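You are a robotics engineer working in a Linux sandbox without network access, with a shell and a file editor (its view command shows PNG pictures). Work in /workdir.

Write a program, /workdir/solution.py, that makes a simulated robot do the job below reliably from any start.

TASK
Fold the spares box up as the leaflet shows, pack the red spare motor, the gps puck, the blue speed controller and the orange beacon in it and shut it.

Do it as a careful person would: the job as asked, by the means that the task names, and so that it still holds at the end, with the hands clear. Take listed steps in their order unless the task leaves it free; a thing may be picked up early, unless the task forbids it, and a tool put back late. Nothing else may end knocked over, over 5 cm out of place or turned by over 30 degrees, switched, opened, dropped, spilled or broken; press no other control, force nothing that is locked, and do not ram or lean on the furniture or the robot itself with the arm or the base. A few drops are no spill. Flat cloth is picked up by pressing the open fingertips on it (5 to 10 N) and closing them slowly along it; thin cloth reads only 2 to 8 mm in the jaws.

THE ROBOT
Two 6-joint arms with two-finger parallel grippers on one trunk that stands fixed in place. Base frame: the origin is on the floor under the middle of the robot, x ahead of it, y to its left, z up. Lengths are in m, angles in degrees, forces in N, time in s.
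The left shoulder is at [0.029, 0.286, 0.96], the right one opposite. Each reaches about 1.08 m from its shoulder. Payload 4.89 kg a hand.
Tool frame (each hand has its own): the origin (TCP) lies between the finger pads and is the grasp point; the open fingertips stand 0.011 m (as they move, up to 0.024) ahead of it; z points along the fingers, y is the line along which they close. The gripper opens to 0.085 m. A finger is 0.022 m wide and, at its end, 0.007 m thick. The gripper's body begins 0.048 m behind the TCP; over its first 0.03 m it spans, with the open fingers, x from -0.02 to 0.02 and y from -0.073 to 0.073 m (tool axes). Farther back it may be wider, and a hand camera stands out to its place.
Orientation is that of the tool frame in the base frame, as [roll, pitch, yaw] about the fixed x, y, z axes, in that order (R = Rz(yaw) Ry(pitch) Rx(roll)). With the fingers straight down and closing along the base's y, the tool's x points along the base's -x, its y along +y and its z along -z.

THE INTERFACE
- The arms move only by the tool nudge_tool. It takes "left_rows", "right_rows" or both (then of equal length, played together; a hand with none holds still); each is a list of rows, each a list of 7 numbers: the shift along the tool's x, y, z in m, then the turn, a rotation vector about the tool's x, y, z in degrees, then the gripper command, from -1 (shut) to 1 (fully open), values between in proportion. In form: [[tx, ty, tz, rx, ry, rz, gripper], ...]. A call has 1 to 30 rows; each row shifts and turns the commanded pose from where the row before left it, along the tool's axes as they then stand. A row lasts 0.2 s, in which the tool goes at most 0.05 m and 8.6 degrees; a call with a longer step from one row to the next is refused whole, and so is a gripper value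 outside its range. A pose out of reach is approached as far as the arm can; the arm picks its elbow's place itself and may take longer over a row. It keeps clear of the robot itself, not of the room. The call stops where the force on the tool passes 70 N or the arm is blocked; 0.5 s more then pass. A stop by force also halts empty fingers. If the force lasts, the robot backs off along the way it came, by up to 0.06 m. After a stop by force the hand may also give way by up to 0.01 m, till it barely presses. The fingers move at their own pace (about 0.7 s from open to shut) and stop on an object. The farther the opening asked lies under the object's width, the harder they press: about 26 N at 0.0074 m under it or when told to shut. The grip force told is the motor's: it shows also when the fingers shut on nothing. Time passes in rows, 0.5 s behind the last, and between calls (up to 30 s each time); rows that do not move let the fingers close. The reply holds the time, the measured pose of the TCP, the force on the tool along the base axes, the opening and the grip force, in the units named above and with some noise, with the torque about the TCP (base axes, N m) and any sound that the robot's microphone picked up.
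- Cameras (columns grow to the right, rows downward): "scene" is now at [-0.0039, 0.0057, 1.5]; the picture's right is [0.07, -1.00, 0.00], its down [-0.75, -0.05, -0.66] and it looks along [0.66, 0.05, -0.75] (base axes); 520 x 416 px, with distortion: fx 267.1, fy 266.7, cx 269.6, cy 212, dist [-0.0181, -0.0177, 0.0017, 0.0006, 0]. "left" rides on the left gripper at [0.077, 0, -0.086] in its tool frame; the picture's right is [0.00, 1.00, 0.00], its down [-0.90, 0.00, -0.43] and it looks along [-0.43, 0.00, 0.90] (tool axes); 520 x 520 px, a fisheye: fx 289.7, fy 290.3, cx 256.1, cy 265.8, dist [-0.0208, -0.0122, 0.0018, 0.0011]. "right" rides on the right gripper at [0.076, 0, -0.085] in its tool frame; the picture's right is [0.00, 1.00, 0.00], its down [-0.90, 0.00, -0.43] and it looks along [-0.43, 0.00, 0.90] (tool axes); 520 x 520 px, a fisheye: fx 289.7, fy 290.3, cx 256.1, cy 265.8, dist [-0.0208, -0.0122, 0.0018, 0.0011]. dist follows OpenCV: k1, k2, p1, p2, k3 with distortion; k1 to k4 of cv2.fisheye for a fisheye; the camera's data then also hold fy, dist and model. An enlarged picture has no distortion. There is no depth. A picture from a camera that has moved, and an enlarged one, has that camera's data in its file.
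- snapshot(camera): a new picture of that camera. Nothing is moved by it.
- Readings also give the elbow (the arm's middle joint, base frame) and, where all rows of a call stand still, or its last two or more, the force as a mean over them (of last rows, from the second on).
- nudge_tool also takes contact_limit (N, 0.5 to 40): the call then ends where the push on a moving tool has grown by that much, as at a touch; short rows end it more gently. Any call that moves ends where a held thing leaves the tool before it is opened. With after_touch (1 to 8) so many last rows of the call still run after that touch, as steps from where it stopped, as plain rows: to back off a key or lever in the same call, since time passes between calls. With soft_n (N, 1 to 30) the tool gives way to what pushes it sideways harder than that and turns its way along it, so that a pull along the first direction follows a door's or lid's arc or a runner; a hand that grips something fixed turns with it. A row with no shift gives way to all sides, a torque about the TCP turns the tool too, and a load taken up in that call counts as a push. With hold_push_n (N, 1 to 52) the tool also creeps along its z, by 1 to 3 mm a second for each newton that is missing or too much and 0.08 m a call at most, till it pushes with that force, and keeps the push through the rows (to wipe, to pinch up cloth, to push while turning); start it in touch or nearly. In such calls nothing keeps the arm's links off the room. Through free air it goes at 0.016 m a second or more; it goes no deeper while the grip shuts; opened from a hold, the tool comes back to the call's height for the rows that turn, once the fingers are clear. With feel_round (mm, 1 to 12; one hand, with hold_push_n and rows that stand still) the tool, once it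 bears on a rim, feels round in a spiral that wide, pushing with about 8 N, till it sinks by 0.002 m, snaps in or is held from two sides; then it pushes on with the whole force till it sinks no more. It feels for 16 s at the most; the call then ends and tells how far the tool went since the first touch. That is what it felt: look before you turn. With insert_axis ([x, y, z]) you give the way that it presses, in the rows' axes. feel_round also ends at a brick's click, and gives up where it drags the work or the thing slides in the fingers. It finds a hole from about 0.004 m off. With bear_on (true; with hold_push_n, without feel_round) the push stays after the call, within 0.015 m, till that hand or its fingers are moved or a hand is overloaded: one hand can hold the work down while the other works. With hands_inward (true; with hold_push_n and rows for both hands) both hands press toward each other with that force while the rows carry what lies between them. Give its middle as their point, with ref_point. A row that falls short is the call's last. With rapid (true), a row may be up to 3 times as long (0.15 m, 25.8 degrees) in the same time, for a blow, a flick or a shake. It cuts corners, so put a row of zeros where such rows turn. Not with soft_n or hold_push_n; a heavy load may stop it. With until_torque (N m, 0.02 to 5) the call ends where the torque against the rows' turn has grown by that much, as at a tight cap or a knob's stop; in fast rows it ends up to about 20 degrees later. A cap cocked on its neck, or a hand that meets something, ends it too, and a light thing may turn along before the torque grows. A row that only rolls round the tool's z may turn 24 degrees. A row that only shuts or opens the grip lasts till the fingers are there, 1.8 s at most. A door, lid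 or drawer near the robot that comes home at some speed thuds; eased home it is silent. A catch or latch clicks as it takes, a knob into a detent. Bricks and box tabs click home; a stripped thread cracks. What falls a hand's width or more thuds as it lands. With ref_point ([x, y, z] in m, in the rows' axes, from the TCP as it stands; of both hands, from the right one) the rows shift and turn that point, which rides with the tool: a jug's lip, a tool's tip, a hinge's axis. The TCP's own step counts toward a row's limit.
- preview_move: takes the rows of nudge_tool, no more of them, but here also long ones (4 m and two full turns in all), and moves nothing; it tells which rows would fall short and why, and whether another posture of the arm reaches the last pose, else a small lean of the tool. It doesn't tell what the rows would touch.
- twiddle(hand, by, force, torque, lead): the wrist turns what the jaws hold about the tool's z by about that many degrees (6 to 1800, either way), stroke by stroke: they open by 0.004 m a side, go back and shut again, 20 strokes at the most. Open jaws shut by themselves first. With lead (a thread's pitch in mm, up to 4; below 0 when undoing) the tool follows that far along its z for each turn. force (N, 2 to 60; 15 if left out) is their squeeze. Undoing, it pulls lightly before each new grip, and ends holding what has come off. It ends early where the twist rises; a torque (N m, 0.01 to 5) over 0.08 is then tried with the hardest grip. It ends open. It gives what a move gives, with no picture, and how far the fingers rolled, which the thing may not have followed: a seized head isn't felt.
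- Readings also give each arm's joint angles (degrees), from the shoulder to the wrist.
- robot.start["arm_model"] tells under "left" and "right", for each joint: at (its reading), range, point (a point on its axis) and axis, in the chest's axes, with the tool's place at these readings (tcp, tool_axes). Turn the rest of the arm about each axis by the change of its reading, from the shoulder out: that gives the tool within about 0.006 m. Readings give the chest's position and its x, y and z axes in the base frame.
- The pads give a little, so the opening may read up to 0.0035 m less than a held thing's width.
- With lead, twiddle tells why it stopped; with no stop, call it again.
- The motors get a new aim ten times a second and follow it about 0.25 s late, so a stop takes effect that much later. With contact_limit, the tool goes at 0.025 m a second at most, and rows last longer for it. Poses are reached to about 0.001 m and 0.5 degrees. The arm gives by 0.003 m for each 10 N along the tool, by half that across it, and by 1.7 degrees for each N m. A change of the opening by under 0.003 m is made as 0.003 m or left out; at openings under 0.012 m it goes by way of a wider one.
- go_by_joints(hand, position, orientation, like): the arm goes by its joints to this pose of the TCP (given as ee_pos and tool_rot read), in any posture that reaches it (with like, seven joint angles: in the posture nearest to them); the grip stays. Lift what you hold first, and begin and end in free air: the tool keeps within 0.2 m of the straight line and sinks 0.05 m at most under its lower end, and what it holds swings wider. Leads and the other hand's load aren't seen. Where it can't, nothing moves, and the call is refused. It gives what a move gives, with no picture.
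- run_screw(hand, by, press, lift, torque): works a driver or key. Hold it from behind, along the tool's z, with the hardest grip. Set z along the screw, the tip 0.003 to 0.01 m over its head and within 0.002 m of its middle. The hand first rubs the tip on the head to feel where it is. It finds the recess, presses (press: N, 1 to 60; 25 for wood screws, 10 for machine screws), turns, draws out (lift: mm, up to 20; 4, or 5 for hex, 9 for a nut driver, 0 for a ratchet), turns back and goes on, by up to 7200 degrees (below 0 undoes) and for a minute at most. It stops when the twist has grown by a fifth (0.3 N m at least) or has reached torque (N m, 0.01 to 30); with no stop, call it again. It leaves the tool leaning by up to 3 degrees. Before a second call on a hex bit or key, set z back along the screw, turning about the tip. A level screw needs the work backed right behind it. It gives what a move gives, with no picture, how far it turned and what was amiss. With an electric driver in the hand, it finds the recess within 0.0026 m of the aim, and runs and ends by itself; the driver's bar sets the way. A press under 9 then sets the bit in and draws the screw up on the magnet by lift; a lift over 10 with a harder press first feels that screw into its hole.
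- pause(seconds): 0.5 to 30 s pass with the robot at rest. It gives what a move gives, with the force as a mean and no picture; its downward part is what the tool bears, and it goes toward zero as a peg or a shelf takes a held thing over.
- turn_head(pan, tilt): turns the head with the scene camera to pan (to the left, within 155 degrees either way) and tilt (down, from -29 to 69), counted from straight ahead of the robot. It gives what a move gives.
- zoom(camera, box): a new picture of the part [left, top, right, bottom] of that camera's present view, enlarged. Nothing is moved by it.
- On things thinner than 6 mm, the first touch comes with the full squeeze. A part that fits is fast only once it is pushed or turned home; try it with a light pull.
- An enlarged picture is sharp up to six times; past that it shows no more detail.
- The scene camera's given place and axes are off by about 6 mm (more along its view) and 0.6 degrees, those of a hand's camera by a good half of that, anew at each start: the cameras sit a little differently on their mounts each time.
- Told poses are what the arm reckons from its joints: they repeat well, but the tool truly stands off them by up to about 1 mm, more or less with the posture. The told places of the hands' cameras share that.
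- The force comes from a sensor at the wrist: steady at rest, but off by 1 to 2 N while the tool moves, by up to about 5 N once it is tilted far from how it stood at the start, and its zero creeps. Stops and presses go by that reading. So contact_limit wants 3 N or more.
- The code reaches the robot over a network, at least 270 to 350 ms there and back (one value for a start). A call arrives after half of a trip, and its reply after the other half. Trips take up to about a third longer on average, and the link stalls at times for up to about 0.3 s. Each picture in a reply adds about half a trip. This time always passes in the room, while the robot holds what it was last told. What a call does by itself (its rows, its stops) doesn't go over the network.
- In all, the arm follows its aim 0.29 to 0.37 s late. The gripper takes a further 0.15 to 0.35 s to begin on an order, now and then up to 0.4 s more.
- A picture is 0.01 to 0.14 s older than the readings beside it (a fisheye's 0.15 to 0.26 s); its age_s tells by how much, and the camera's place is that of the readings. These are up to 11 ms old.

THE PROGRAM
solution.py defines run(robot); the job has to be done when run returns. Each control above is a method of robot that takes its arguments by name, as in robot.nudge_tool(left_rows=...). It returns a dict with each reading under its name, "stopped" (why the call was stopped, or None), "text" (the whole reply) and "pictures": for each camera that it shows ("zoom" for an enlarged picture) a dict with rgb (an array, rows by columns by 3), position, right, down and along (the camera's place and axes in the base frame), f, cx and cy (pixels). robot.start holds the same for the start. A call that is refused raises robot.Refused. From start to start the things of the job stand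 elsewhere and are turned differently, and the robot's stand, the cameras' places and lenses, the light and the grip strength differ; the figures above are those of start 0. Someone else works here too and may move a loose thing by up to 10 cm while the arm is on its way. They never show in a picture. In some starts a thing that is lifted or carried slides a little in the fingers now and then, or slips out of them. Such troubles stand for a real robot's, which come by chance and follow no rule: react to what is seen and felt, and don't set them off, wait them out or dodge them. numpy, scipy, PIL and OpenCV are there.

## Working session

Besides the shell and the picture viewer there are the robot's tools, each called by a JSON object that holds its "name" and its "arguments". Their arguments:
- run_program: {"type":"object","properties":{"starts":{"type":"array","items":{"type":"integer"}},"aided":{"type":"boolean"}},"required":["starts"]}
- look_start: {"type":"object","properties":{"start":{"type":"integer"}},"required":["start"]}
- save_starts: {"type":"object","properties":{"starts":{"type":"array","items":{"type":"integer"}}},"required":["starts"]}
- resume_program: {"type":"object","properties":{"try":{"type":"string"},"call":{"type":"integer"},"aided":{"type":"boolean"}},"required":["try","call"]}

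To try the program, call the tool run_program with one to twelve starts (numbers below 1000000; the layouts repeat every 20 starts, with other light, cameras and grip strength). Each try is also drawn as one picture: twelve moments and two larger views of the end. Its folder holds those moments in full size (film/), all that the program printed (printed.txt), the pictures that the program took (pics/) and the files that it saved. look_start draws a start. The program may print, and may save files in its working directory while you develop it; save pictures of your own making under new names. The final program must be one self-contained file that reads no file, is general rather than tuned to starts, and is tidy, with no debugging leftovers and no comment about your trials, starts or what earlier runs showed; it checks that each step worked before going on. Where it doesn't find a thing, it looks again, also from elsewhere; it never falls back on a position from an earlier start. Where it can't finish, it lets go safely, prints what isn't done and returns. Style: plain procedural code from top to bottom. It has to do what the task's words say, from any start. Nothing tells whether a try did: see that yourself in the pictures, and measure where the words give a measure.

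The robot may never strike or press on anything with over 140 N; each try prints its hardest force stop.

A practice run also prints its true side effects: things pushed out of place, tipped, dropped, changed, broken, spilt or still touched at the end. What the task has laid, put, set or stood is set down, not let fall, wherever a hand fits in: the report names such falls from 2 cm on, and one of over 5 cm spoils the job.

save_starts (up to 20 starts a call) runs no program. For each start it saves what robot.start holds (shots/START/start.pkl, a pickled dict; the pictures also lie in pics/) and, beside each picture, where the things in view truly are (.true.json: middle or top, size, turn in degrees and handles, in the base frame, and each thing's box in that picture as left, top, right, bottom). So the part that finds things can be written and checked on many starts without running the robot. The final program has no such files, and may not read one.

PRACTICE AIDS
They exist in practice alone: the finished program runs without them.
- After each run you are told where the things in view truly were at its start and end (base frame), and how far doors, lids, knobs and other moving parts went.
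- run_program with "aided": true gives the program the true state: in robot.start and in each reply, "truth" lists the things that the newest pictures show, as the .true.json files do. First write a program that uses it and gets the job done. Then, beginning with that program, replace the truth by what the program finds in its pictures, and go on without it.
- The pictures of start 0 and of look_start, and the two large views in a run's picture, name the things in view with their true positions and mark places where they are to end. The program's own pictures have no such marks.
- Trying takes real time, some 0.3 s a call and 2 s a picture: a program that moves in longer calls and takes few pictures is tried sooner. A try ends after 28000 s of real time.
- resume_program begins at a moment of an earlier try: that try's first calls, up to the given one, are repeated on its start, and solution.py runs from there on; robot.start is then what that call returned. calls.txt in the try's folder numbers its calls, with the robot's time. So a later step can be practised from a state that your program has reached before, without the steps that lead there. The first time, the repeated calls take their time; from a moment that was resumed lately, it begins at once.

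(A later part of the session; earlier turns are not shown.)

```bash
cd /workdir && wc -l src/*.py && cat src/a_head.py src/c_motion.py
```

```text
  121 src/a_head.py
  238 src/b_vision.py
  214 src/c_motion.py
  135 src/d_look.py
  234 src/e_spares.py
  212 src/f_fold.py
  133 src/g_main.py
 1287 total
"""Fold the spares box as its leaflet shows, pack the four spares in it and shut it.

Lengths are in mm and angles in degrees, except where they go to or come from the robot.
The box frame has its origin on the table under the middle of the box's floor, Y toward the
lid, X toward the robot and Z up. It is a mirror image when the lid lies to the left.
"""
import cv2
import numpy as np
from scipy.spatial.transform import Rotation

HANDS = ('left', 'right')
SHUT, OPEN = 0.0, 85.0


class Trouble(Exception):
    """A step did not work out."""


def unit(degrees):
    return np.array([np.cos(np.radians(degrees)), np.sin(np.radians(degrees))])


def turn(vector):
    """Rotation matrix of a rotation vector in degrees."""
    return cv2.Rodrigues(np.radians(np.array(vector, float)))[0]


def wrap(degrees, period=360):
    return (degrees + period / 2) % period - period / 2


# ---------------------------------------------------------------- the shapes of the things

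def mirrored(half):
    return half + [(-x, y) for x, y in reversed(half)]


def panel(parent, crease, away, outline):
    """A flat part that turns about a crease; its rim is sampled for matching with pictures."""
    corners = np.array(outline, float)
    rim, along = [], []
    for a, b in zip(corners, np.roll(corners, -1, 0)):
        length = np.linalg.norm(b - a)
        n = max(1, round(length / 5))
        rim += [a + (b - a) * (k + 0.5) / n for k in range(n)]
        along += [(b - a) / length] * n
    return {'parent': parent, 'crease': np.array([*crease, 1.5]), 'axis': np.array([away[1], -away[0], 0]),
            'corners': corners, 'rim': np.array(rim), 'along': np.array(along)}


def blank_panels():
    """The cut of the box. Names ending in + lie toward the robot, those in - away from it."""
    tab = [(32, -178.2), (35, -181.2), (65, -181.2), (68, -178.2)]
    parts = {
        'floor': panel(None, (0, 76.6), (0, -1), mirrored([(91.5, -76.6), (91.5, 76.6)])),
        'front': panel('floor', (0, -76.6), (0, -1), mirrored([(91.5, -125.6), (91.5, -76.6)])),
        'top': panel('front', (0, -125.6), (0, -1), mirrored([(88, -132.5), (88, -125.6)])),
        'inner': panel('top', (0, -132.5), (0, -1), mirrored(tab + [(85, -178.2), (88, -132.5)])),
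        'back': panel(None, (0, 76.6), (0, 1), mirrored([(89, 76.6), (89, 125.6)])),
        'lid': panel('back', (0, 125.6), (0, 1), mirrored([(87, 125.6), (87, 268.7)])),
        'flap': panel('lid', (0, 268.7), (0, 1), mirrored([(81, 268.7), (70, 308)]))}
    wing = [(87, 132), (101, 137.8), (113, 151), (122, 166), (127, 178), (127, 245), (87, 261)]
    for sx, a in ((1, '+'), (-1, '-')):
        side = [(91.5, -73.2), (139.5, -73.2), (139.5, 73.2), (91.5, 73.2)]
        parts['side' + a] = panel('floor', (91.5 * sx, 0), (sx, 0), [(sx * x, y) for x, y in side])
        parts['wing' + a] = panel('lid', (87 * sx, 0), (sx, 0), [(sx * x, y) for x, y in wing])
        for sy, b, end in ((-1, 'front ear', 132), (1, 'back ear', 129.2)):
            ear = [(94.7, 73.2), (137.6, 73.2), (137.6, end - 19.3), (127.6, end), (94.7, end)]
            parts[b + a] = panel('side' + a, (0, 73.2 * sy), (0, sy), [(sx * x, sy * y) for x, y in ear])
    return parts


def block(length, width):
    return {'body': panel(None, (0, 0), (1, 0), mirrored([(length / 2, -width / 2), (length / 2, width / 2)]))}


def disc(diameter):
    return {'body': panel(None, (0, 0), (1, 0), [diameter / 2 * unit(a) for a in range(0, 360, 15)])}


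# A thing holds its shape and all that is known of its place: x, y, z, yaw and its panels' angles.
BOX = {'name': 'spares box', 'panels': blank_panels(), 'height': 3, 'colour': 'card', 'z': 740.0, 'flip': 1}
BOX.update({name: 0.0 for name in BOX['panels']})
SPARES = [
    {'name': 'red spare motor', 'panels': disc(28), 'height': 16, 'size': (28, 28), 'colour': 'red'},
    {'name': 'gps puck', 'panels': disc(48), 'height': 15, 'size': (48, 48), 'colour': 'white'},
    {'name': 'blue speed controller', 'panels': block(52, 28), 'height': 15, 'size': (52, 28), 'colour': 'blue'},
    {'name': 'orange beacon', 'panels': block(44, 30), 'height': 18, 'size': (44, 30), 'colour': 'orange'}]
TALLEST_SPARE = 22
TABLE = {}


def axes(thing):
    return turn([0, 0, thing['yaw']]) * [thing.get('flip', 1), 1, 1]


def origin(thing):
    return np.array([thing['x'], thing['y'], thing['z']])


def frames(thing):
    """For each panel the rotation and shift that take its flat outline to the base frame."""
    placed = {None: (axes(thing), origin(thing))}
    for name, part in thing['panels'].items():
        R, p = placed[part['parent']]
        fold = turn(thing.get(name, 0) * part['axis'])
        placed[name] = (R @ fold, p + R @ (part['crease'] - fold @ part['crease']))
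    return placed


def surface(thing, key, slide=0):
    """Each panel's corners or rim points in the base frame, on its lower and on its upper face."""
    placed, out = frames(thing), []
    for name, part in thing['panels'].items():
        R, p = placed[name]
        flat = part[key] + slide * part['along'] if slide else part[key]
        lower = flat @ R[:, :2].T + p
        out.append(np.stack([lower, lower + thing['height'] * R[:, 2]], 1))
    return out


# ---------------------------------------------------------------- moving the hands

# A pose is (place of the TCP, rotation of the tool, opening). AIM holds each hand's commanded pose.
LINK = {'robot': None, 'reply': None, 'heard': ''}
AIM = {}


def call(control, **arguments):
    robot = LINK['robot']
    try:
        reply = getattr(robot, control)(**arguments)
    except robot.Refused as refusal:
        raise Trouble(f'{control} was refused: {refusal}')
    if 'left_ee_pos' in reply:
        LINK['reply'] = reply
    LINK['heard'] += ''.join(line for line in reply['text'].splitlines() if line.startswith('heard'))
    return reply


def measured(hand):
    reply = LINK['reply']
    return (1000 * np.array(reply[hand + '_ee_pos'], float),
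            Rotation.from_euler('xyz', reply[hand + '_tool_rot'], degrees=True).as_matrix())


def opening(hand):
    return 1000 * LINK['reply'][hand + '_gripper_width']


def force(hand):
    """The force on a hand, in the box's axes."""
    reply = LINK['reply']
    return np.array(reply.get(hand + '_mean force', reply[hand + '_contact_force']), float) @ axes(BOX)


def finger_length(width):
    """How far the fingertips stand ahead of the TCP at that opening."""
    return np.sqrt(57.1 ** 2 - (width / 2 - 5.5) ** 2) - 33


def upright(camera):
    """Fingers straight down, with the camera toward that azimuth."""
    c, s = unit(camera)
    return np.array([[c, s, 0], [s, -c, 0], [0, 0, -1.0]])


def leaning(toward, tilt, camera):
    """Like upright, with the gripper's body leaning toward an azimuth."""
    return turn([*(tilt * unit(toward + 90)), 0]) @ upright(camera)


def on_table(x, y, height, camera, width):
    """The upright pose whose fingertips are that high over a place of the table."""
    return np.array([x, y, BOX['z'] + height + finger_length(width)]), upright(camera), width


def at(point, R, spot=(0, 0, 0), width=SHUT):
    """The pose that puts a spot of the fingertips (tool axes, from their middle) on a box-frame point."""
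    tcp = np.array(point, float) - R @ (np.array(spot, float) + [0, 0, finger_length(width)])
    return origin(BOX) + axes(BOX) @ tcp, axes(BOX) @ R * [1, BOX['flip'], 1], width


def shifted(hand, by, width=None):
    place, R, now = AIM[hand]
    return place + axes(BOX) @ np.array(by, float), R, now if width is None else width


def tip_height(hand):
    place, R = measured(hand)
    return place[2] + R[2, 2] * finger_length(AIM[hand][2]) - BOX['z']


def between(a, b, t):
    return a[0] + (b[0] - a[0]) * t, a[1] @ turn(t * twist(a, b)), b[2]


def twist(a, b):
    return Rotation.from_matrix(a[1].T @ b[1]).as_rotvec(degrees=True)


def distance(a, b):
    return np.linalg.norm(b[0] - a[0]) + 5 * np.linalg.norm(twist(a, b))


def rows(start, path):
    return [[*(a[1].T @ (b[0] - a[0]) / 1000).tolist(), *twist(a, b).tolist(), float(2 * b[2] / OPEN - 1)]
            for a, b in zip([start] + path, path)]


def nearest_on(path, place):
    poses = [between(a, b, np.clip((place - a[0]) @ (b[0] - a[0]) / max(np.sum((b[0] - a[0]) ** 2), 1e-9), 0, 1))
             for a, b in zip(path, path[1:])]
    return min(poses, key=lambda pose: np.linalg.norm(pose[0] - place))


def move(ways, step=40.0, angle=8.0, still=0, **options):
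    """Moves hands together, each to a pose or through a list of poses. True if a touch ended it."""
    ways = {hand: [way] if isinstance(way, tuple) else way for hand, way in ways.items()}
    paths, last = {hand: [] for hand in ways}, {hand: AIM[hand] for hand in ways}
    for k in range(max(map(len, ways.values()))):
        goals = {hand: way[min(k, len(way) - 1)] for hand, way in ways.items()}
        n = max(1, int(np.ceil(max(max(np.linalg.norm(goals[h][0] - last[h][0]) / step,
                                       np.linalg.norm(twist(last[h], goals[h])) / angle) for h in ways) - 1e-6)))
        for hand in ways:
            paths[hand] += [between(last[hand], goals[hand], i / n) for i in range(1, n + 1)]
        last = goals
    paths = {hand: path + path[-1:] * still for hand, path in paths.items()}
    for first in range(0, len(next(iter(paths.values()))), 30):
        parts = {hand: path[first:first + 30] for hand, path in paths.items()}
        reply = call('nudge_tool', **{hand + '_rows': rows(AIM[hand], parts[hand]) for hand in ways}, **options)
        if reply['stopped'] and 'as was asked' in reply['stopped']:
            for hand in ways:
                AIM[hand] = nearest_on([AIM[hand]] + parts[hand], measured(hand)[0])
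            return True
        stop = reply['stopped'] or ('a pose was out of reach' if 'out of reach' in reply['text'] else '')
        if not stop:
            AIM.update({hand: parts[hand][-1] for hand in ways})
            continue
        take_stock()
        # Open fingers that spring back from a press look to the robot as if they had lost something.
        if 'left the tool' in stop and any(f'({h} hand)' in stop and AIM[h][2] > SHUT for h in HANDS):
            done = first + np.argmin(sum(np.array([distance(p, AIM[h]) for p in parts[h]]) for h in ways))
            return move({hand: paths[hand][done:] for hand in ways}, step, angle, **options)
        raise Trouble(stop.split(';')[0])
    return False


def rest(hand, rows_long=3):
    move({hand: AIM[hand]}, still=rows_long - 1)


def lean_and_roll(hand, R):
    """Splits an orientation into its lean and its camera's azimuth, counted within the wrist's range."""
    axis = np.cross([0, 0, -1], R[:, 2])
    lean = axis * np.degrees(np.arctan2(np.linalg.norm(axis), -R[2, 2])) / max(np.linalg.norm(axis), 1e-9)
    x = turn(-lean) @ R[:, 0]
    middle = 155 if hand == 'left' else -155
    return np.array([*lean, middle + wrap(np.degrees(np.arctan2(x[1], x[0])) - middle)])


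def swing(hand, a, b):
    """The way from one pose to another that keeps the wrist off its limit."""
    start, end = lean_and_roll(hand, a[1]), lean_and_roll(hand, b[1])
    n = int(max(np.linalg.norm(b[0] - a[0]) / 48, np.linalg.norm(end - start) / 8.3)) + 1
    way = []
    for t in np.arange(1, n + 1) / n:
        v = start + (end - start) * t
        way.append((a[0] + (b[0] - a[0]) * t, turn(v[:3]) @ upright(v[3]), b[2]))
    return way


def raised(pose, height):
    return np.array([*pose[0][:2], max(pose[0][2], BOX['z'] + height)]), pose[1], pose[2]


def travel(goals, height, still=0):
    """Takes hands up to that height of the TCP, across, and down to their goals."""
    ups = {hand: raised(AIM[hand], height) for hand in goals}
    across = {hand: swing(hand, ups[hand], raised(goal, height)) for hand, goal in goals.items()}
    n = max(map(len, across.values()))
    move({hand: [ups[hand]] + way + way[-1:] * (n - len(way)) + [goals[hand]] for hand, way in across.items()},
         step=49, angle=8.5, still=still)


def take_stock():
    """Forgets what presses and stops have done to the commanded poses."""
    for hand in HANDS:
        AIM[hand] = (*measured(hand), AIM[hand][2])


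def parking():
    return {hand: on_table(450, y, 240, 180, SHUT) for hand, y in zip(HANDS, (400, -400))}


def stand_aside():
    travel(parking(), 260)
    take_stock()


def low_edge(R):
    """The lowest spot of leaning fingertips."""
    return -11 * np.sign(round(R[2, 0], 3)), 0, 0


def hold_down(hand, newtons):
    """Lowers a hand that hovers just over the card, and leaves it bearing on it."""
    if not move({hand: shifted(hand, (0, 0, -17))}, step=2, contact_limit=4):
        raise Trouble('the holding hand met nothing')
    fingers = AIM[hand][1][:, 2] @ axes(BOX)
    push = np.array([0, 0, -0.8 * newtons])
    move({hand: shifted(hand, 0.2 * push + 0.23 * (push @ fingers) * fingers)}, step=4)
    move({hand: AIM[hand]}, still=3, hold_push_n=newtons, bear_on=True, insert_axis=(-AIM[hand][1][2]).tolist())


def touch_down(hand, depth):
    """Lowers a hand till it touches, by that much at most; returns the fingertips' height."""
    if not move({hand: shifted(hand, (0, 0, -depth))}, step=2, contact_limit=3):
        raise Trouble('the fingers met nothing below them')
    return tip_height(hand)


def push_until(hand, direction, newtons, zero):
    """Shifts a hand that way till it pushes so hard; returns how far it went."""
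    total = 0
    for _ in range(6):
        missing = newtons + (force(hand) - zero) @ direction
        if abs(missing) < 2:
            return total
        shift = np.clip(missing / 3.3, -3, 3)
        move({hand: shifted(hand, shift * np.array(direction))}, still=3)
        total += shift
    raise Trouble('the card did not stand against the finger')
```

```bash
cd /workdir && cat src/b_vision.py
```

```text
# ---------------------------------------------------------------- pictures

# How each camera sits off its told place: a shift and a rotation vector.
MOUNTS = {name: np.zeros(6) for name in ('scene', 'left', 'right')}
TABLE_COLOUR = {}


def prepare(picture, camera, mount=np.eye(3)):
    """Adds to a picture its log colour ratios and the axes in which its camera is mounted."""
    log = np.log(cv2.GaussianBlur(np.asarray(picture['rgb'], np.float32), (0, 0), 0.6) + 6)
    return dict(picture, camera=camera, mount=mount,
                hue=np.dstack([log[..., 0] - log[..., 1], log[..., 1] - log[..., 2], log[..., 1]]))


def eye(picture):
    shift, tilt = MOUNTS[picture['camera']].reshape(2, 3) @ picture['mount'].T
    told = np.column_stack([picture['right'], picture['down'], picture['along']])
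    return 1000 * np.array(picture['position']) + shift, turn(tilt) @ told


def project(picture, points):
    position, R = eye(picture)
    x, y, z = np.moveaxis((points - position) @ R, -1, 0)
    k = picture.get('dist')
    if picture.get('model') == 'fisheye':
        r = np.hypot(x, y) + 1e-9
        t = np.minimum(np.arctan2(r, z), 1.3)
        s = t * (1 + k[0] * t ** 2 + k[1] * t ** 4 + k[2] * t ** 6 + k[3] * t ** 8) / r
        u, v = x * s, y * s
    else:
        u, v = x / np.maximum(z, 1), y / np.maximum(z, 1)
        if k is not None:
            r2 = np.minimum(u * u + v * v, 2)
            s = 1 + k[0] * r2 + k[1] * r2 ** 2 + k[4] * r2 ** 3
            u, v = (u * s + 2 * k[2] * u * v + k[3] * (r2 + 2 * u * u),
                    v * s + k[2] * (r2 + 2 * v * v) + 2 * k[3] * u * v)
    return np.stack([picture['f'] * u + picture['cx'], picture.get('fy', picture['f']) * v + picture['cy']], -1)


def sample(image, uv):
    uv = np.asarray(uv, np.float32)
    return cv2.remap(image, uv[..., 0], uv[..., 1], cv2.INTER_LINEAR, borderValue=0)


def plan_grid(middle, half, step, z):
    """A level grid of points; its rows run along the base's x and its columns along y."""
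    a, b = (np.arange(-round(h / step), round(h / step) + 1) * step for h in half)
    x, y = np.meshgrid(middle[0] + a, middle[1] + b, indexing='ij')
    return np.dstack([x, y, np.full(x.shape, z)])


def against_table(picture):
    """The picture's colours less the table's, which is the least brown of the common colours there."""
    if picture['camera'] not in TABLE_COLOUR:
        grid = plan_grid(TABLE['middle'], TABLE['half'], 4, BOX['z'])
        seen = sample(picture['hue'], project(picture, grid)).reshape(-1, 3)
        seen = seen[seen[:, 2] >= np.percentile(seen[:, 2], 99) - 0.8]
        levels = np.arange(-0.3, 0.9, 0.01)
        near = np.abs((seen[:, 0] + seen[:, 1])[:, None] - levels) < 0.04
        counts = near.sum(0)
        bare = np.argmax(counts * (levels < levels[np.argmax(counts > 0.25 * counts.max())] + 0.15))
        TABLE_COLOUR[picture['camera']] = np.median(seen[near[:, bare]], 0).astype(np.float32)
    return picture['hue'] - TABLE_COLOUR[picture['camera']]


def tone(picture, colour):
    """From 0 to 1, how much each pixel is of that colour; and which pixels are fit to tell."""
    if colour not in picture:
        red, yellow, light = np.moveaxis(against_table(picture), -1, 0)
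        warmth = red + yellow
        floor = -1.1 if colour in ('card', 'white') else -9
        valid = cv2.morphologyEx(light, cv2.MORPH_CLOSE, np.ones((5, 5))) > floor
        if colour == 'card':
            value = warmth / 0.3
            valid &= (warmth < 0.9) & (warmth > -0.25)
        elif colour == 'white':
            value = np.minimum(-warmth / 0.1, (warmth + 0.3) / 0.05)
        elif colour == 'red':
            value = np.minimum((red - 0.15) / 0.3, (red - yellow - 0.1) / 0.3)
        elif colour == 'orange':
            value = np.minimum((warmth - 0.5) / 0.5, (yellow - 0.2) / 0.25)
        else:
            value = (-warmth - 0.2) / 0.4
        valid &= picture['hue'][..., 2] > 2.3
        picture[colour] = np.clip(value, 0, 1).astype(np.float32), valid.astype(np.float32)
    return picture[colour]


def cut_edges(picture):
    """From 0 to 1, how sharply the brightness changes on the card, as it does along a standing edge."""
    light = picture['hue'][..., 2]
    slope = np.hypot(cv2.Sobel(light, cv2.CV_32F, 1, 0), cv2.Sobel(light, cv2.CV_32F, 0, 1))
    card = cv2.erode(np.uint8((light > 3) & (cv2.blur(tone(picture, 'card')[0], (5, 5)) > 0.5)), np.ones((5, 5)))
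    return cv2.GaussianBlur(np.clip(slope / 0.8, 0, 1) * card, (0, 0), 1.5)


def silhouette(thing, picture, scale=1):
    mask = np.zeros(np.array(picture['hue'].shape[:2]) * scale, np.uint8)
    for points in surface(thing, 'corners'):
        ring = np.concatenate([points + (np.roll(points, 1, 0) - points) * t for t in (0, 0.25, 0.5, 0.75)])
        uv = (project(picture, ring.reshape(-1, 3)) + 0.5) * scale - 0.5
        hull = cv2.convexHull(np.round(np.clip(uv, -4000, 4000) * 16).astype(np.int32))
        cv2.fillConvexPoly(mask, hull, 1, shift=4)
    return mask


def outline_matches(thing, picture, reach):
    """Rim points on the thing's outline, their outward normals and the edges seen within reach of them."""
    points = np.concatenate(surface(thing, 'rim'))
    uv = project(picture, points)
    step = project(picture, np.concatenate(surface(thing, 'rim', 1))[:, 0]) - uv[:, 0]
    normal = step[:, ::-1] * [1, -1] / (np.linalg.norm(step, axis=1, keepdims=True) + 1e-9)
    index = np.tile(np.arange(len(uv)), 2)
    normal = np.concatenate([normal, -normal])
    face = np.argmax(np.einsum('nfk,nk->nf', uv[index], normal), 1)
    at = uv[index, face]
    covered = sample(silhouette(thing, picture, 3),
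                     (at[:, None] + normal[:, None] * np.array([-1.2, 1.2, 3, 5])[:, None] + 0.5) * 3 - 0.5)
    keep = (covered[:, 0] > 0) & (covered[:, 1:].max(1) == 0)
    index, face, at, normal = index[keep], face[keep], at[keep], normal[keep]
    if not len(index):
        return index, face, normal, at, 0
    pixels = reach * picture['f'] / np.linalg.norm(origin(thing) - eye(picture)[0])
    offsets = np.arange(-np.ceil(pixels) - 3, np.ceil(pixels) + 3.1, 0.5)
    line = at[:, None] + normal[:, None] * offsets[:, None]
    value, valid = tone(picture, thing['colour'])
    across = (normal[:, ::-1] * [1, -1])[:, None]
    profile = sum(sample(value, line + s * across) for s in (-1.5, 0, 1.5)) / 3
    fit_to_tell = cv2.erode(sample(valid, line), np.ones((1, 13))) > 0.99
    kernel = np.array([[0.3, 0.6, 0.9, 1, 0.9, 0.5, 0, -0.5, -0.9, -1, -0.9, -0.6, -0.3]]) / 4.2
    fall = (cv2.filter2D(profile, -1, kernel) * fit_to_tell)[:, 5:-5]
    peak = np.argmax(fall[:, 1:-1], 1) + 1
    before, best, after = (fall[np.arange(len(peak)), peak + k] for k in (-1, 0, 1))
    found = (best > 0.4) & (best >= np.maximum(before, after)) & (np.minimum(before, after) > 0)
    offset = offsets[peak + 5] + 0.25 * (before - after) / np.minimum(before + after - 2 * best, -1e-6)
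    visible = fit_to_tell[:, len(offsets) // 2].sum()
    return index[found], face[found], normal[found], (at + normal * offset[:, None])[found], visible


def fit(thing, pictures, free, cameras=False, reaches=(12, 6, 3, 2)):
    """Shifts the free values (name: expected spread) till the outline meets the pictures.

    Returns how many outline points agree, and which share of the visible ones they are.
    """
    slots = [(thing, name, spread) for name, spread in free.items()]
    for p in pictures:
        p['blur'] = 0.0
        slots.append((p, 'blur', 0.3 if thing is BOX else 1.0))
    if cameras:
        for name in sorted({p['camera'] for p in pictures}):
            size = 1.0 if name == 'scene' else 0.5
            slots += [(MOUNTS[name], k, size * s) for k, s in enumerate((6, 6, 6, 0.5, 0.5, 0.5))]
    spread = np.array([s for _, _, s in slots], float)
    prior = np.array([holder[key] for holder, key, _ in slots], float)

    def misses(values):
        for (holder, key, _), v in zip(slots, values):
            holder[key] = v
        points = np.concatenate(surface(thing, 'rim'))
        return np.concatenate([((project(p, points[index, face]) - seen) * normal).sum(1) + p['blur']
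                               for p, (index, face, normal, seen, _) in zip(pictures, matches)])

    values = prior.copy()
    for reach in reaches:
        matches = [outline_matches(thing, p, reach) for p in pictures]
        miss = misses(values)
        if len(miss) < 8:
            return 0, 0.0
        slope = np.column_stack([(misses(values + d) - miss) * 100 for d in np.diag(spread / 100)])
        off, change = (values - prior) / spread, np.zeros(len(slots))
        for width in np.geomspace(reach, max(0.6, reach / 5), 6):
            weight = 0.5 / (1 + ((miss + slope @ change) / width) ** 2) ** 2
            change = np.linalg.solve(slope.T @ (slope * weight[:, None]) + np.eye(len(slots)),
                                     -slope.T @ (weight * miss) - off)
        values = values + change * spread
        miss = misses(values)
    agree = int((np.abs(miss) < 1.5).sum())
    return agree, agree / max(1, sum(m[4] for m in matches))


def search(thing, picture, middle, half, yaws, step):
    """Sets the thing where its shape best fits the picture's colours; returns how well (0 to 1)."""
    z = thing['z'] + thing['height'] * 0.7
    radius = max(np.abs(p[..., :2] - origin(thing)[:2]).max() for p in surface(thing, 'corners')) * 1.25 + 20
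    radius = step * round(radius / step)
    grid = plan_grid(middle, np.array(half) + radius, step, z)
    value, valid = tone(picture, thing['colour'])
    seen = sample(value * valid, project(picture, grid))
    position = eye(picture)[0]
    best = (-1, None, None)
    for yaw in yaws:
        shape = np.zeros([round(2 * radius / step) + 1] * 2, np.uint8)
        for points in surface(dict(thing, yaw=yaw), 'corners'):
            points = points.reshape(-1, 3) - position
            flat = points[:, :2] * (z - position[2]) / points[:, 2:] + position[:2] - origin(thing)[:2]
            cv2.fillConvexPoly(shape, cv2.convexHull(np.round((flat[:, ::-1] + radius) / step * 16).astype(np.int32)),
                               1, shift=4)
        band = np.ones([2 * round((20 if thing is BOX else 8) / step) + 1] * 2)
        ring = cv2.dilate(shape, band) - shape
        inside = shape - cv2.erode(shape, band) * 0.8 if thing is BOX else shape
        score = cv2.matchTemplate(seen, np.float32(inside / inside.sum() - ring / ring.sum()), cv2.TM_CCORR)
        i, j = np.unravel_index(np.argmax(score), score.shape)
        if score[i, j] > best[0]:
            best = (score[i, j], grid[i + shape.shape[0] // 2, j + shape.shape[0] // 2], yaw)
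    thing['x'], thing['y'], thing['yaw'] = best[1][0], best[1][1], float(best[2])
    return best[0]


def find_table(picture):
    """Finds the near edge and the side edges of the table that the box lies on."""
    grid = plan_grid(TABLE['middle'], (400, 560), 4, BOX['z'])
    uv = project(picture, grid)
    red, yellow, light = np.moveaxis(against_table(picture), -1, 0)
    bare = sample(np.uint8((np.abs(red + yellow) < 0.11) & (light > -0.6)), uv)
    card = sample(silhouette(BOX, picture), uv)
    joined = cv2.morphologyEx(bare, cv2.MORPH_OPEN, np.ones((3, 3))) | cv2.dilate(card, np.ones((5, 5)))
    labels = cv2.connectedComponents(joined)[1]
    top = (labels == np.bincount(labels[card > 0]).argmax()) & (bare > 0)
    first = int(np.percentile(top[:, top.sum(0) > 10].argmax(0), 25))
    band = top[first + 5:first + 75]
    near = grid[first, 0, 0]
    right = grid[0, int(np.percentile(band.argmax(1), 40)), 1]
    left = grid[0, -1 - int(np.percentile(band[:, ::-1].argmax(1), 40)), 1]
    TABLE.update(near=near, right=right, left=left, middle=np.array([near + 220, (left + right) / 2]),
                 half=np.array([220, (left - right) / 2]))


def find_spare(spare, picture, middle, half):
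    """Looks for a spare in that region of the table; True if it is there."""
    guess = dict(spare, x=middle[0], y=middle[1], yaw=0.0)
    is_round = spare['size'][0] == spare['size'][1]
    if search(guess, picture, middle, half, [0] if is_round else range(0, 180, 10), 2) < 0.4:
        return False
    fit(guess, [picture], {'x': 5, 'y': 5, **({} if is_round else {'yaw': 6})}, reaches=(6, 4, 3))
    spare.update(guess)
    return True
```

```bash
cd /workdir && cat src/d_look.py src/e_spares.py
```

```text
# ---------------------------------------------------------------- keeping track of the box

ROLE = {}       # which hand works at the box's 'front' and which at its 'rear'
PLACE = {'x': 10, 'y': 10, 'yaw': 3}


def head_picture(middle, half):
    """An enlarged picture of the head camera that spans about twice half round that point."""
    whole = LINK['scene']
    u, v = project(whole, np.array(middle, float))
    w = half * whole['f'] / np.linalg.norm(middle - eye(whole)[0])
    high, wide = whole['hue'].shape[:2]
    box = [max(0, u - w), max(0, v - 0.8 * w), min(wide, u + w), min(high, v + 0.8 * w)]
    return prepare(call('zoom', camera='scene', box=[float(b) for b in box])['pictures']['zoom'], 'scene')


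def hand_picture(hand):
    return prepare(call('snapshot', camera=hand)['pictures'][hand], hand, measured(hand)[1])


def box_picture():
    return head_picture(origin(BOX) + axes(BOX) @ [0, 65, 30], 320)


def table_picture():
    return head_picture(np.array([*TABLE['middle'], BOX['z']]), 490)


def locate(pictures):
    """Brings the box's place up to date, searching more widely if it is not where it was."""
    before = dict(BOX)
    if fit(BOX, pictures, PLACE)[1] > 0.55:
        return
    for picture in (pictures[0], None):
        BOX.update(before)
        picture = picture or table_picture()
        search(BOX, picture, origin(BOX), (150, 150), BOX['yaw'] + np.arange(-45, 46, 3), 4)
        if fit(BOX, [picture], PLACE)[1] > 0.4:
            return
    BOX.update(before)
    raise Trouble('the box is not to be seen')


def sweep(name, angles, pictures):
    """Sets a panel to the angle that suits the pictures best; if many do, to the one nearest its own."""
    expected, scores = BOX[name], []
    edges = [cut_edges(picture) for picture in pictures]
    for angle in angles:
        BOX[name], score = float(angle), -0.15 * abs(angle - expected)
        rim = surface(BOX, 'rim')[list(BOX['panels']).index(name)]
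        for picture, edge in zip(pictures, edges):
            value, valid = tone(picture, 'card')
            score += np.sum(silhouette(BOX, picture) * valid * (2 * value - 1))
            score += 5 * np.sum(sample(edge, project(picture, rim)))
        scores.append(score)
    BOX[name] = float(angles[np.argmax(scores)])


def box_height():
    return max(points[..., 2].max() for points in surface(BOX, 'corners')) - BOX['z']


def stand_back(height):
    """Lifts both hands off the work, to where their cameras see the box from above."""
    travel({ROLE['front']: at((0, -40, height), upright(-90)), ROLE['rear']: at((0, 190, height), upright(90))},
           height + 24, still=2)
    take_stock()


def survey(names):
    """Looks from three sides; measures the box's place and the angles of the named panels."""
    stand_back(185 if BOX['back'] < 8 else 215 if BOX['lid'] < 8 else 260)
    pictures = [box_picture()] + [hand_picture(hand) for hand in HANDS]
    locate(pictures)
    for name in names:
        sweep(name, np.arange(-20 if 'ear' in name else 0, 131, 4), pictures)
    return fit(BOX, pictures, {**PLACE, **{name: 4 for name in names}}, reaches=(5, 3, 2))[1]


def approach(goals, height):
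    """Travels to poses at the box, and makes sure on the way that it has not been moved."""
    travel({hand: raised(goal, height) for hand, goal in goals.items()}, height)
    before = dict(BOX)
    locate([box_picture()])
    if np.linalg.norm(origin(BOX) - origin(before)) > 4 or abs(BOX['yaw'] - before['yaw']) > 2:
        raise Trouble('the box has been moved')
    BOX.update(before)
    move(goals, step=30)


def find_box():
    """Finds the flat box, turning the head if need be."""
    stand_aside()
    for pan in (0, 30, -30):
        call('turn_head', pan=pan, tilt=50)
        LINK['scene'] = prepare(call('snapshot', camera='scene')['pictures']['scene'], 'scene')
        TABLE.clear()
        TABLE.update(middle=560 * unit(pan), half=(170, 260))
        TABLE_COLOUR.clear()
        picture = table_picture()
        BOX.update(x=TABLE['middle'][0], y=TABLE['middle'][1], yaw=0.0)
        search(BOX, picture, TABLE['middle'], (250, 300), np.arange(0, 360, 5), 6)
        if fit(BOX, [picture], {**PLACE, 'z': 20}, reaches=(20, 12, 8, 5, 4))[1] > 0.6:
            break
    else:
        raise Trouble('the flat box is not to be seen')
    BOX['flip'] = -1 if axes(BOX)[1, 1] > 0 else 1
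    ROLE['front'], ROLE['rear'] = HANDS[::BOX['flip']]


def feel_table():
    """Measures the table's height by a touch on the flat box."""
    hand = ROLE['front']
    travel({hand: at((0, 0, 40), upright(0))}, 150)
    locate([box_picture()])
    move({hand: at((0, 0, 30), upright(0))})
    BOX['z'] += touch_down(hand, 60) - BOX['height']
    for spare in SPARES:
        spare['z'] = BOX['z']


def calibrate():
    """Learns how the three cameras sit, from views of the flat box with the hands turned two ways."""
    travel({ROLE['front']: at((-30, -65, 180), upright(0)), ROLE['rear']: at((-30, 195, 180), upright(0))},
           200, still=3)
    pictures = [hand_picture(hand) for hand in HANDS]
    stand_back(185)
    pictures += [hand_picture(hand) for hand in HANDS] + [box_picture()]
    search(BOX, pictures[0], origin(BOX), (40, 40), [BOX['yaw']], 3)
    if fit(BOX, pictures, PLACE, cameras=True, reaches=(20, 14, 8, 5, 3, 2, 2))[1] < 0.7:
        for mount in MOUNTS.values():
            mount[:] = 0
        raise Trouble('the views of the box do not agree')


# ---------------------------------------------------------------- moving the spares

# A zone is (thing, X from, X to, Y from, Y to, height): a block that is fixed in the thing's frame.
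FLAT_BOX = [(BOX, -140, 140, -133, 262, 3), (BOX, -88, 88, -182, 308, 3)]
FINGER_ROOM = [(BOX, -168, 168, -13, 13, 3), (BOX, -157, 157, 198, 224, 3), (BOX, -13, 13, -210, 338, 3)]
OPEN_BOX = [(BOX, -94, -89, -79, 79, 52), (BOX, 89, 94, -79, 79, 52), (BOX, -94, 94, -79, -67, 52),
            (BOX, -94, 94, 70, 130, 52), (BOX, -90, 90, 100, 170, 120), (BOX, -90, 90, 140, 230, 175)]


def zone_of(spare):
    length, width = spare['size']
    return spare, -length / 2, length / 2, -width / 2, width / 2, TALLEST_SPARE


def zones_but(spare):
    return [zone_of(other) for other in SPARES if other is not spare]


def radius(spare):
    length, width = spare['size']
    return length / 2 if length == width else np.hypot(length, width) / 2


def local(thing, points):
    return (np.asarray(points, float)[..., :2] - origin(thing)[:2]) @ axes(thing)[:2, :2]


def gap(points, zones, frame=None):
    """The level distance from each point to the nearest zone."""
    gaps = [np.full(np.shape(points)[:-1], 999.0)]
    for thing, x0, x1, y0, y1, _ in zones:
        p = local(frame or thing, points)
        gaps.append(np.linalg.norm(p - np.clip(p, (x0, y0), (x1, y1)), axis=-1))
    return np.min(gaps, 0)


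def room_for_gripper(place, camera, width, tips, zones):
    """How far the upright gripper, with its fingertips that high, stays from the zones."""
    parts = [(82, 0, 30, 107), (-43, 0, 25, 108), (0, 0, 45, 100)]
    for side in (-1, 1):
        parts += [(0, side * (width / 2 + 3), 11, 0), (0, side * (width / 2 + 17), 14, 42), (0, side * 60, 18, 80)]
    return np.min([gap(place + x * unit(camera) + y * unit(camera + 90), [z for z in zones if z[5] > tips + up]) - size
                   for x, y, size, up in parts], 0)


def best_grasp(spare, hand, zones):
    """The camera's azimuth and the spare's width for the grasp that has most room."""
    length, width = spare['size']
    if length == width:
        grasps = [(camera, width) for camera in range(0, 360, 15)]
    else:
        grasps = [(spare['yaw'] + a, length if a % 180 else width) for a in (0, 90, 180, 270)]

    def merit(grasp):
        camera, across = grasp
        room = room_for_gripper(origin(spare)[:2], camera, across + 18, 4, zones)
        off = abs(wrap(camera - (165 if hand == 'left' else -165)))
        return min(room, 12) - 0.03 * off - 20 * (off > 140) - 5 * (across > width)
    return max(grasps, key=merit)


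def find_spares(spares):
    """Finds the spares on the table with the head camera, or else with a hand's."""
    picture = table_picture()
    for spare in spares:
        if not find_spare(spare, picture, TABLE['middle'] + (30, 0), TABLE['half'] + (40, 15)):
            look_closer(spare)


def look_closer(spare):
    for dx in (100, -60):
        goals = {hand: on_table(TABLE['middle'][0] + dx, TABLE['middle'][1] + 220 * side, 260, 180, SHUT)
                 for hand, side in zip(HANDS, (1, -1))}
        travel(goals, 280, still=2)
        for hand in HANDS:
            if find_spare(spare, hand_picture(hand), TABLE['middle'] + (30, 0), TABLE['half'] + (40, 15)):
                return
    raise Trouble(f'the {spare["name"]} is not to be seen')


def pick_up(spare, zones, height):
    """Grips a spare where it lies, coming in at that height; returns the hand, its azimuth and the width."""
    hand = 'left' if spare['y'] > TABLE['middle'][1] else 'right'
    camera, width = best_grasp(spare, hand, zones)
    look = 75
    while room_for_gripper(origin(spare)[:2], camera, width + 20, look - 10, zones) < 0:
        look += 20
    travel({**parking(), hand: on_table(spare['x'], spare['y'], look, camera, width + 20)}, height, still=2)
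    take_stock()
    if not find_spare(spare, hand_picture(hand), origin(spare), (25, 25)):
        raise Trouble(f'the {spare["name"]} is no longer there')
    camera, width = best_grasp(spare, hand, zones)
    move({hand: swing(hand, AIM[hand], on_table(spare['x'], spare['y'], look, camera, width + 20))}, angle=8.5)
    lying = spare['z'] - BOX['z']
    if room_for_gripper(origin(spare)[:2], camera, width + 20, lying + 3, zones) > 3:
        move({hand: on_table(spare['x'], spare['y'], lying + TALLEST_SPARE + 12, camera, width + 20)}, step=25)
    place, R, _ = on_table(spare['x'], spare['y'], lying + 3, camera, width)
    if move({hand: (place, R, width + 20)}, step=5, contact_limit=8) and tip_height(hand) > lying + 11:
        raise Trouble(f'the fingers did not get down beside the {spare["name"]}')
    move({hand: shifted(hand, (0, 0, 0), SHUT)}, still=5)
    if not 12 < opening(hand) < width + 6:
        move({hand: shifted(hand, (0, 0, 0), width + 20)}, still=4)
        raise Trouble(f'the grip missed the {spare["name"]}')
    return hand, camera, opening(hand)


def carry(spare, hand, width, cameras, target, zones):
    """Takes a gripped spare to just over the target, never higher than what lies in between demands."""
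    start = origin(spare)[:2]
    first, last = (lean_and_roll(hand, upright(camera))[3] for camera in cameras)
    stops = []
    for t in np.linspace(0, 1, int(max(np.linalg.norm(target - start) / 20, abs(last - first) / 8)) + 2):
        place, camera, height = start + (target - start) * t, first + (last - first) * t, 0
        while min(room_for_gripper(place, camera, width, height, zones),
                  gap(place, [z for z in zones if z[5] > height]) - radius(spare)) < 5:
            height += 6
        stops.append((*place, height + 20, camera))
    way = [on_table(x, y, max(stop[2] for stop in stops[max(0, k - 1):k + 2]), camera, width)
           for k, (x, y, _, camera) in enumerate(stops)] + [on_table(*target, 21, last, width)]
    move({hand: [(place, R, SHUT) for place, R, _ in way]}, step=30, angle=8.5)
    if opening(hand) < 10:
        raise Trouble(f'the {spare["name"]} has slipped from the fingers')


def set_down():
    """If a hand holds something, lowers that till it stands, and lets go."""
    for hand in HANDS:
        width = opening(hand)
        if AIM[hand][2] == SHUT and width > 10:
            move({hand: shifted(hand, (0, 0, -tip_height(hand) - 3))}, step=3, contact_limit=4)
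            move({hand: shifted(hand, (0, 0, 0), min(width + 12, OPEN))}, still=4)
            move({hand: shifted(hand, (0, 0, 60))}, step=20)


def lie_on_the_way(goal, points):
    """The distance from points to what the flat box covers on its way to the goal, and needs there."""
    gaps = [gap(points, FINGER_ROOM, goal)]
    for t in np.linspace(0, 1, 8):
        gaps.append(gap(points, FLAT_BOX, part_way(goal, t)))
    return np.min(gaps, 0)


def part_way(goal, t):
    return dict(BOX, x=BOX['x'] + (goal['x'] - BOX['x']) * t, y=BOX['y'] + (goal['y'] - BOX['y']) * t,
                yaw=BOX['yaw'] + wrap(goal['yaw'] - BOX['yaw']) * t)


def in_the_way(goal):
    return [spare for spare in SPARES if lie_on_the_way(goal, origin(spare)) < radius(spare) + 10]


def work_place():
    """Where to fold: square to the table, just inside its near edge, with the fewest spares in the way."""
    flip = BOX['flip']
    middles = np.arange(max(TABLE['right'] + 280, -70), min(TABLE['left'] - 280, 70) + 1, 5)
    goals = [dict(BOX, x=max(TABLE['near'] + 158, 505), y=y + 65 * flip, yaw=180.0 if flip > 0 else 0.0)
             for y in (middles if len(middles) else [TABLE['middle'][1]])]
    return min(goals, key=lambda g: 300 * len(in_the_way(g)) + abs(g['y'] - 65 * flip) + 0.2 * abs(g['y'] - BOX['y']))


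def put_aside(spare, goal):
    """Moves a spare to the nearest free spot of the table that the box will not need."""
    spots = plan_grid((TABLE['near'] + 175, TABLE['middle'][1]), (135, TABLE['half'][1] - 32), 8, 0)
    spots = spots.reshape(-1, 3)[:, :2]
    room = np.minimum(lie_on_the_way(goal, spots) - 20, gap(spots, zones_but(spare)) - 35) - radius(spare)
    spot = spots[np.argmax(np.minimum(room, 0) - 0.02 * np.linalg.norm(spots - origin(spare)[:2], axis=1))]
    zones = zones_but(spare) + [(BOX, -140, 140, -133, 308, box_height())]
    hand, camera, width = pick_up(spare, zones, box_height() + 150)
    carry(spare, hand, width, (camera, camera), spot, zones)


def clear_the_way(goal):
    """Puts aside the spares that lie where the box or the fingers have to go."""
    for _ in range(10):
        if not in_the_way(goal):
            return
        try:
            put_aside(in_the_way(goal)[0], goal)
        except Trouble as trouble:
            print(f'While making room: {trouble}.')
        set_down()
        stand_aside()
        find_spares(SPARES)
    raise Trouble('there is no room to fold')


def is_near(goal, slack=1):
    off = np.abs([*local(goal, origin(BOX)), wrap(BOX['yaw'] - goal['yaw'])])
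    return bool(np.all(off < slack * np.array([5, 10, 2])))


def slide_box(goal):
    """Slides the box with a fingertip near each end, till it lies at the goal."""
    spots = {ROLE['front']: ((0, -110 if BOX['front'] < 5 else -20), -90), ROLE['rear']: ((0, 245), 90)}
    for _ in range(8):
        locate([box_picture()])
        if is_near(goal):
            return
        approach({hand: at((*spot, 10), upright(camera)) for hand, (spot, camera) in spots.items()}, 90)
        move({hand: shifted(hand, (0, 0, -9.5)) for hand in spots}, step=4, still=1)
        # The fingers slip on the card, most of all in turning it, so they go farther than it has to.
        pivot = axes(BOX) @ [0, 65, 0]
        shift = 1.4 * (origin(goal) + axes(goal) @ [0, 65, 0] - origin(BOX) - pivot)
        spin = 1.9 * wrap(goal['yaw'] - BOX['yaw'])
        share = min(1, 130 / (np.linalg.norm(shift) + 3 * abs(spin)))
        middle = origin(BOX) + pivot
        move({hand: [(middle + t * shift + turn([0, 0, t * spin]) @ (AIM[hand][0] - middle),
                      turn([0, 0, t * spin / 2]) @ AIM[hand][1], SHUT) for t in np.linspace(0, share, 5)[1:]]
              for hand in spots}, step=10, hold_push_n=6)
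        move({hand: shifted(hand, (0, 0, 70)) for hand in spots}, step=25, still=2)
        take_stock()
        BOX.update(part_way(goal, 0.9 * share))
        search(BOX, box_picture(), origin(BOX), (80, 80), BOX['yaw'] + np.arange(-24, 25, 3), 4)
    locate([box_picture()])
    if not is_near(goal, 2):
        raise Trouble('the box does not slide into place')


def make_room():
    """Clears the table round the box, and slides the box to its work place unless it lies near enough."""
    stand_aside()
    picture = table_picture()
    locate([picture])
    if 'near' not in TABLE:
        find_table(picture)
    find_spares(SPARES)
    goal = work_place()
    started = BOX['side+'] > 8
    if started and (BOX['floor'] > 8 or is_near(dict(goal, y=BOX['y']), 3) and abs(BOX['y'] - goal['y']) < 60):
        goal = dict(BOX)
    clear_the_way(goal)
    slide_box(goal)
```

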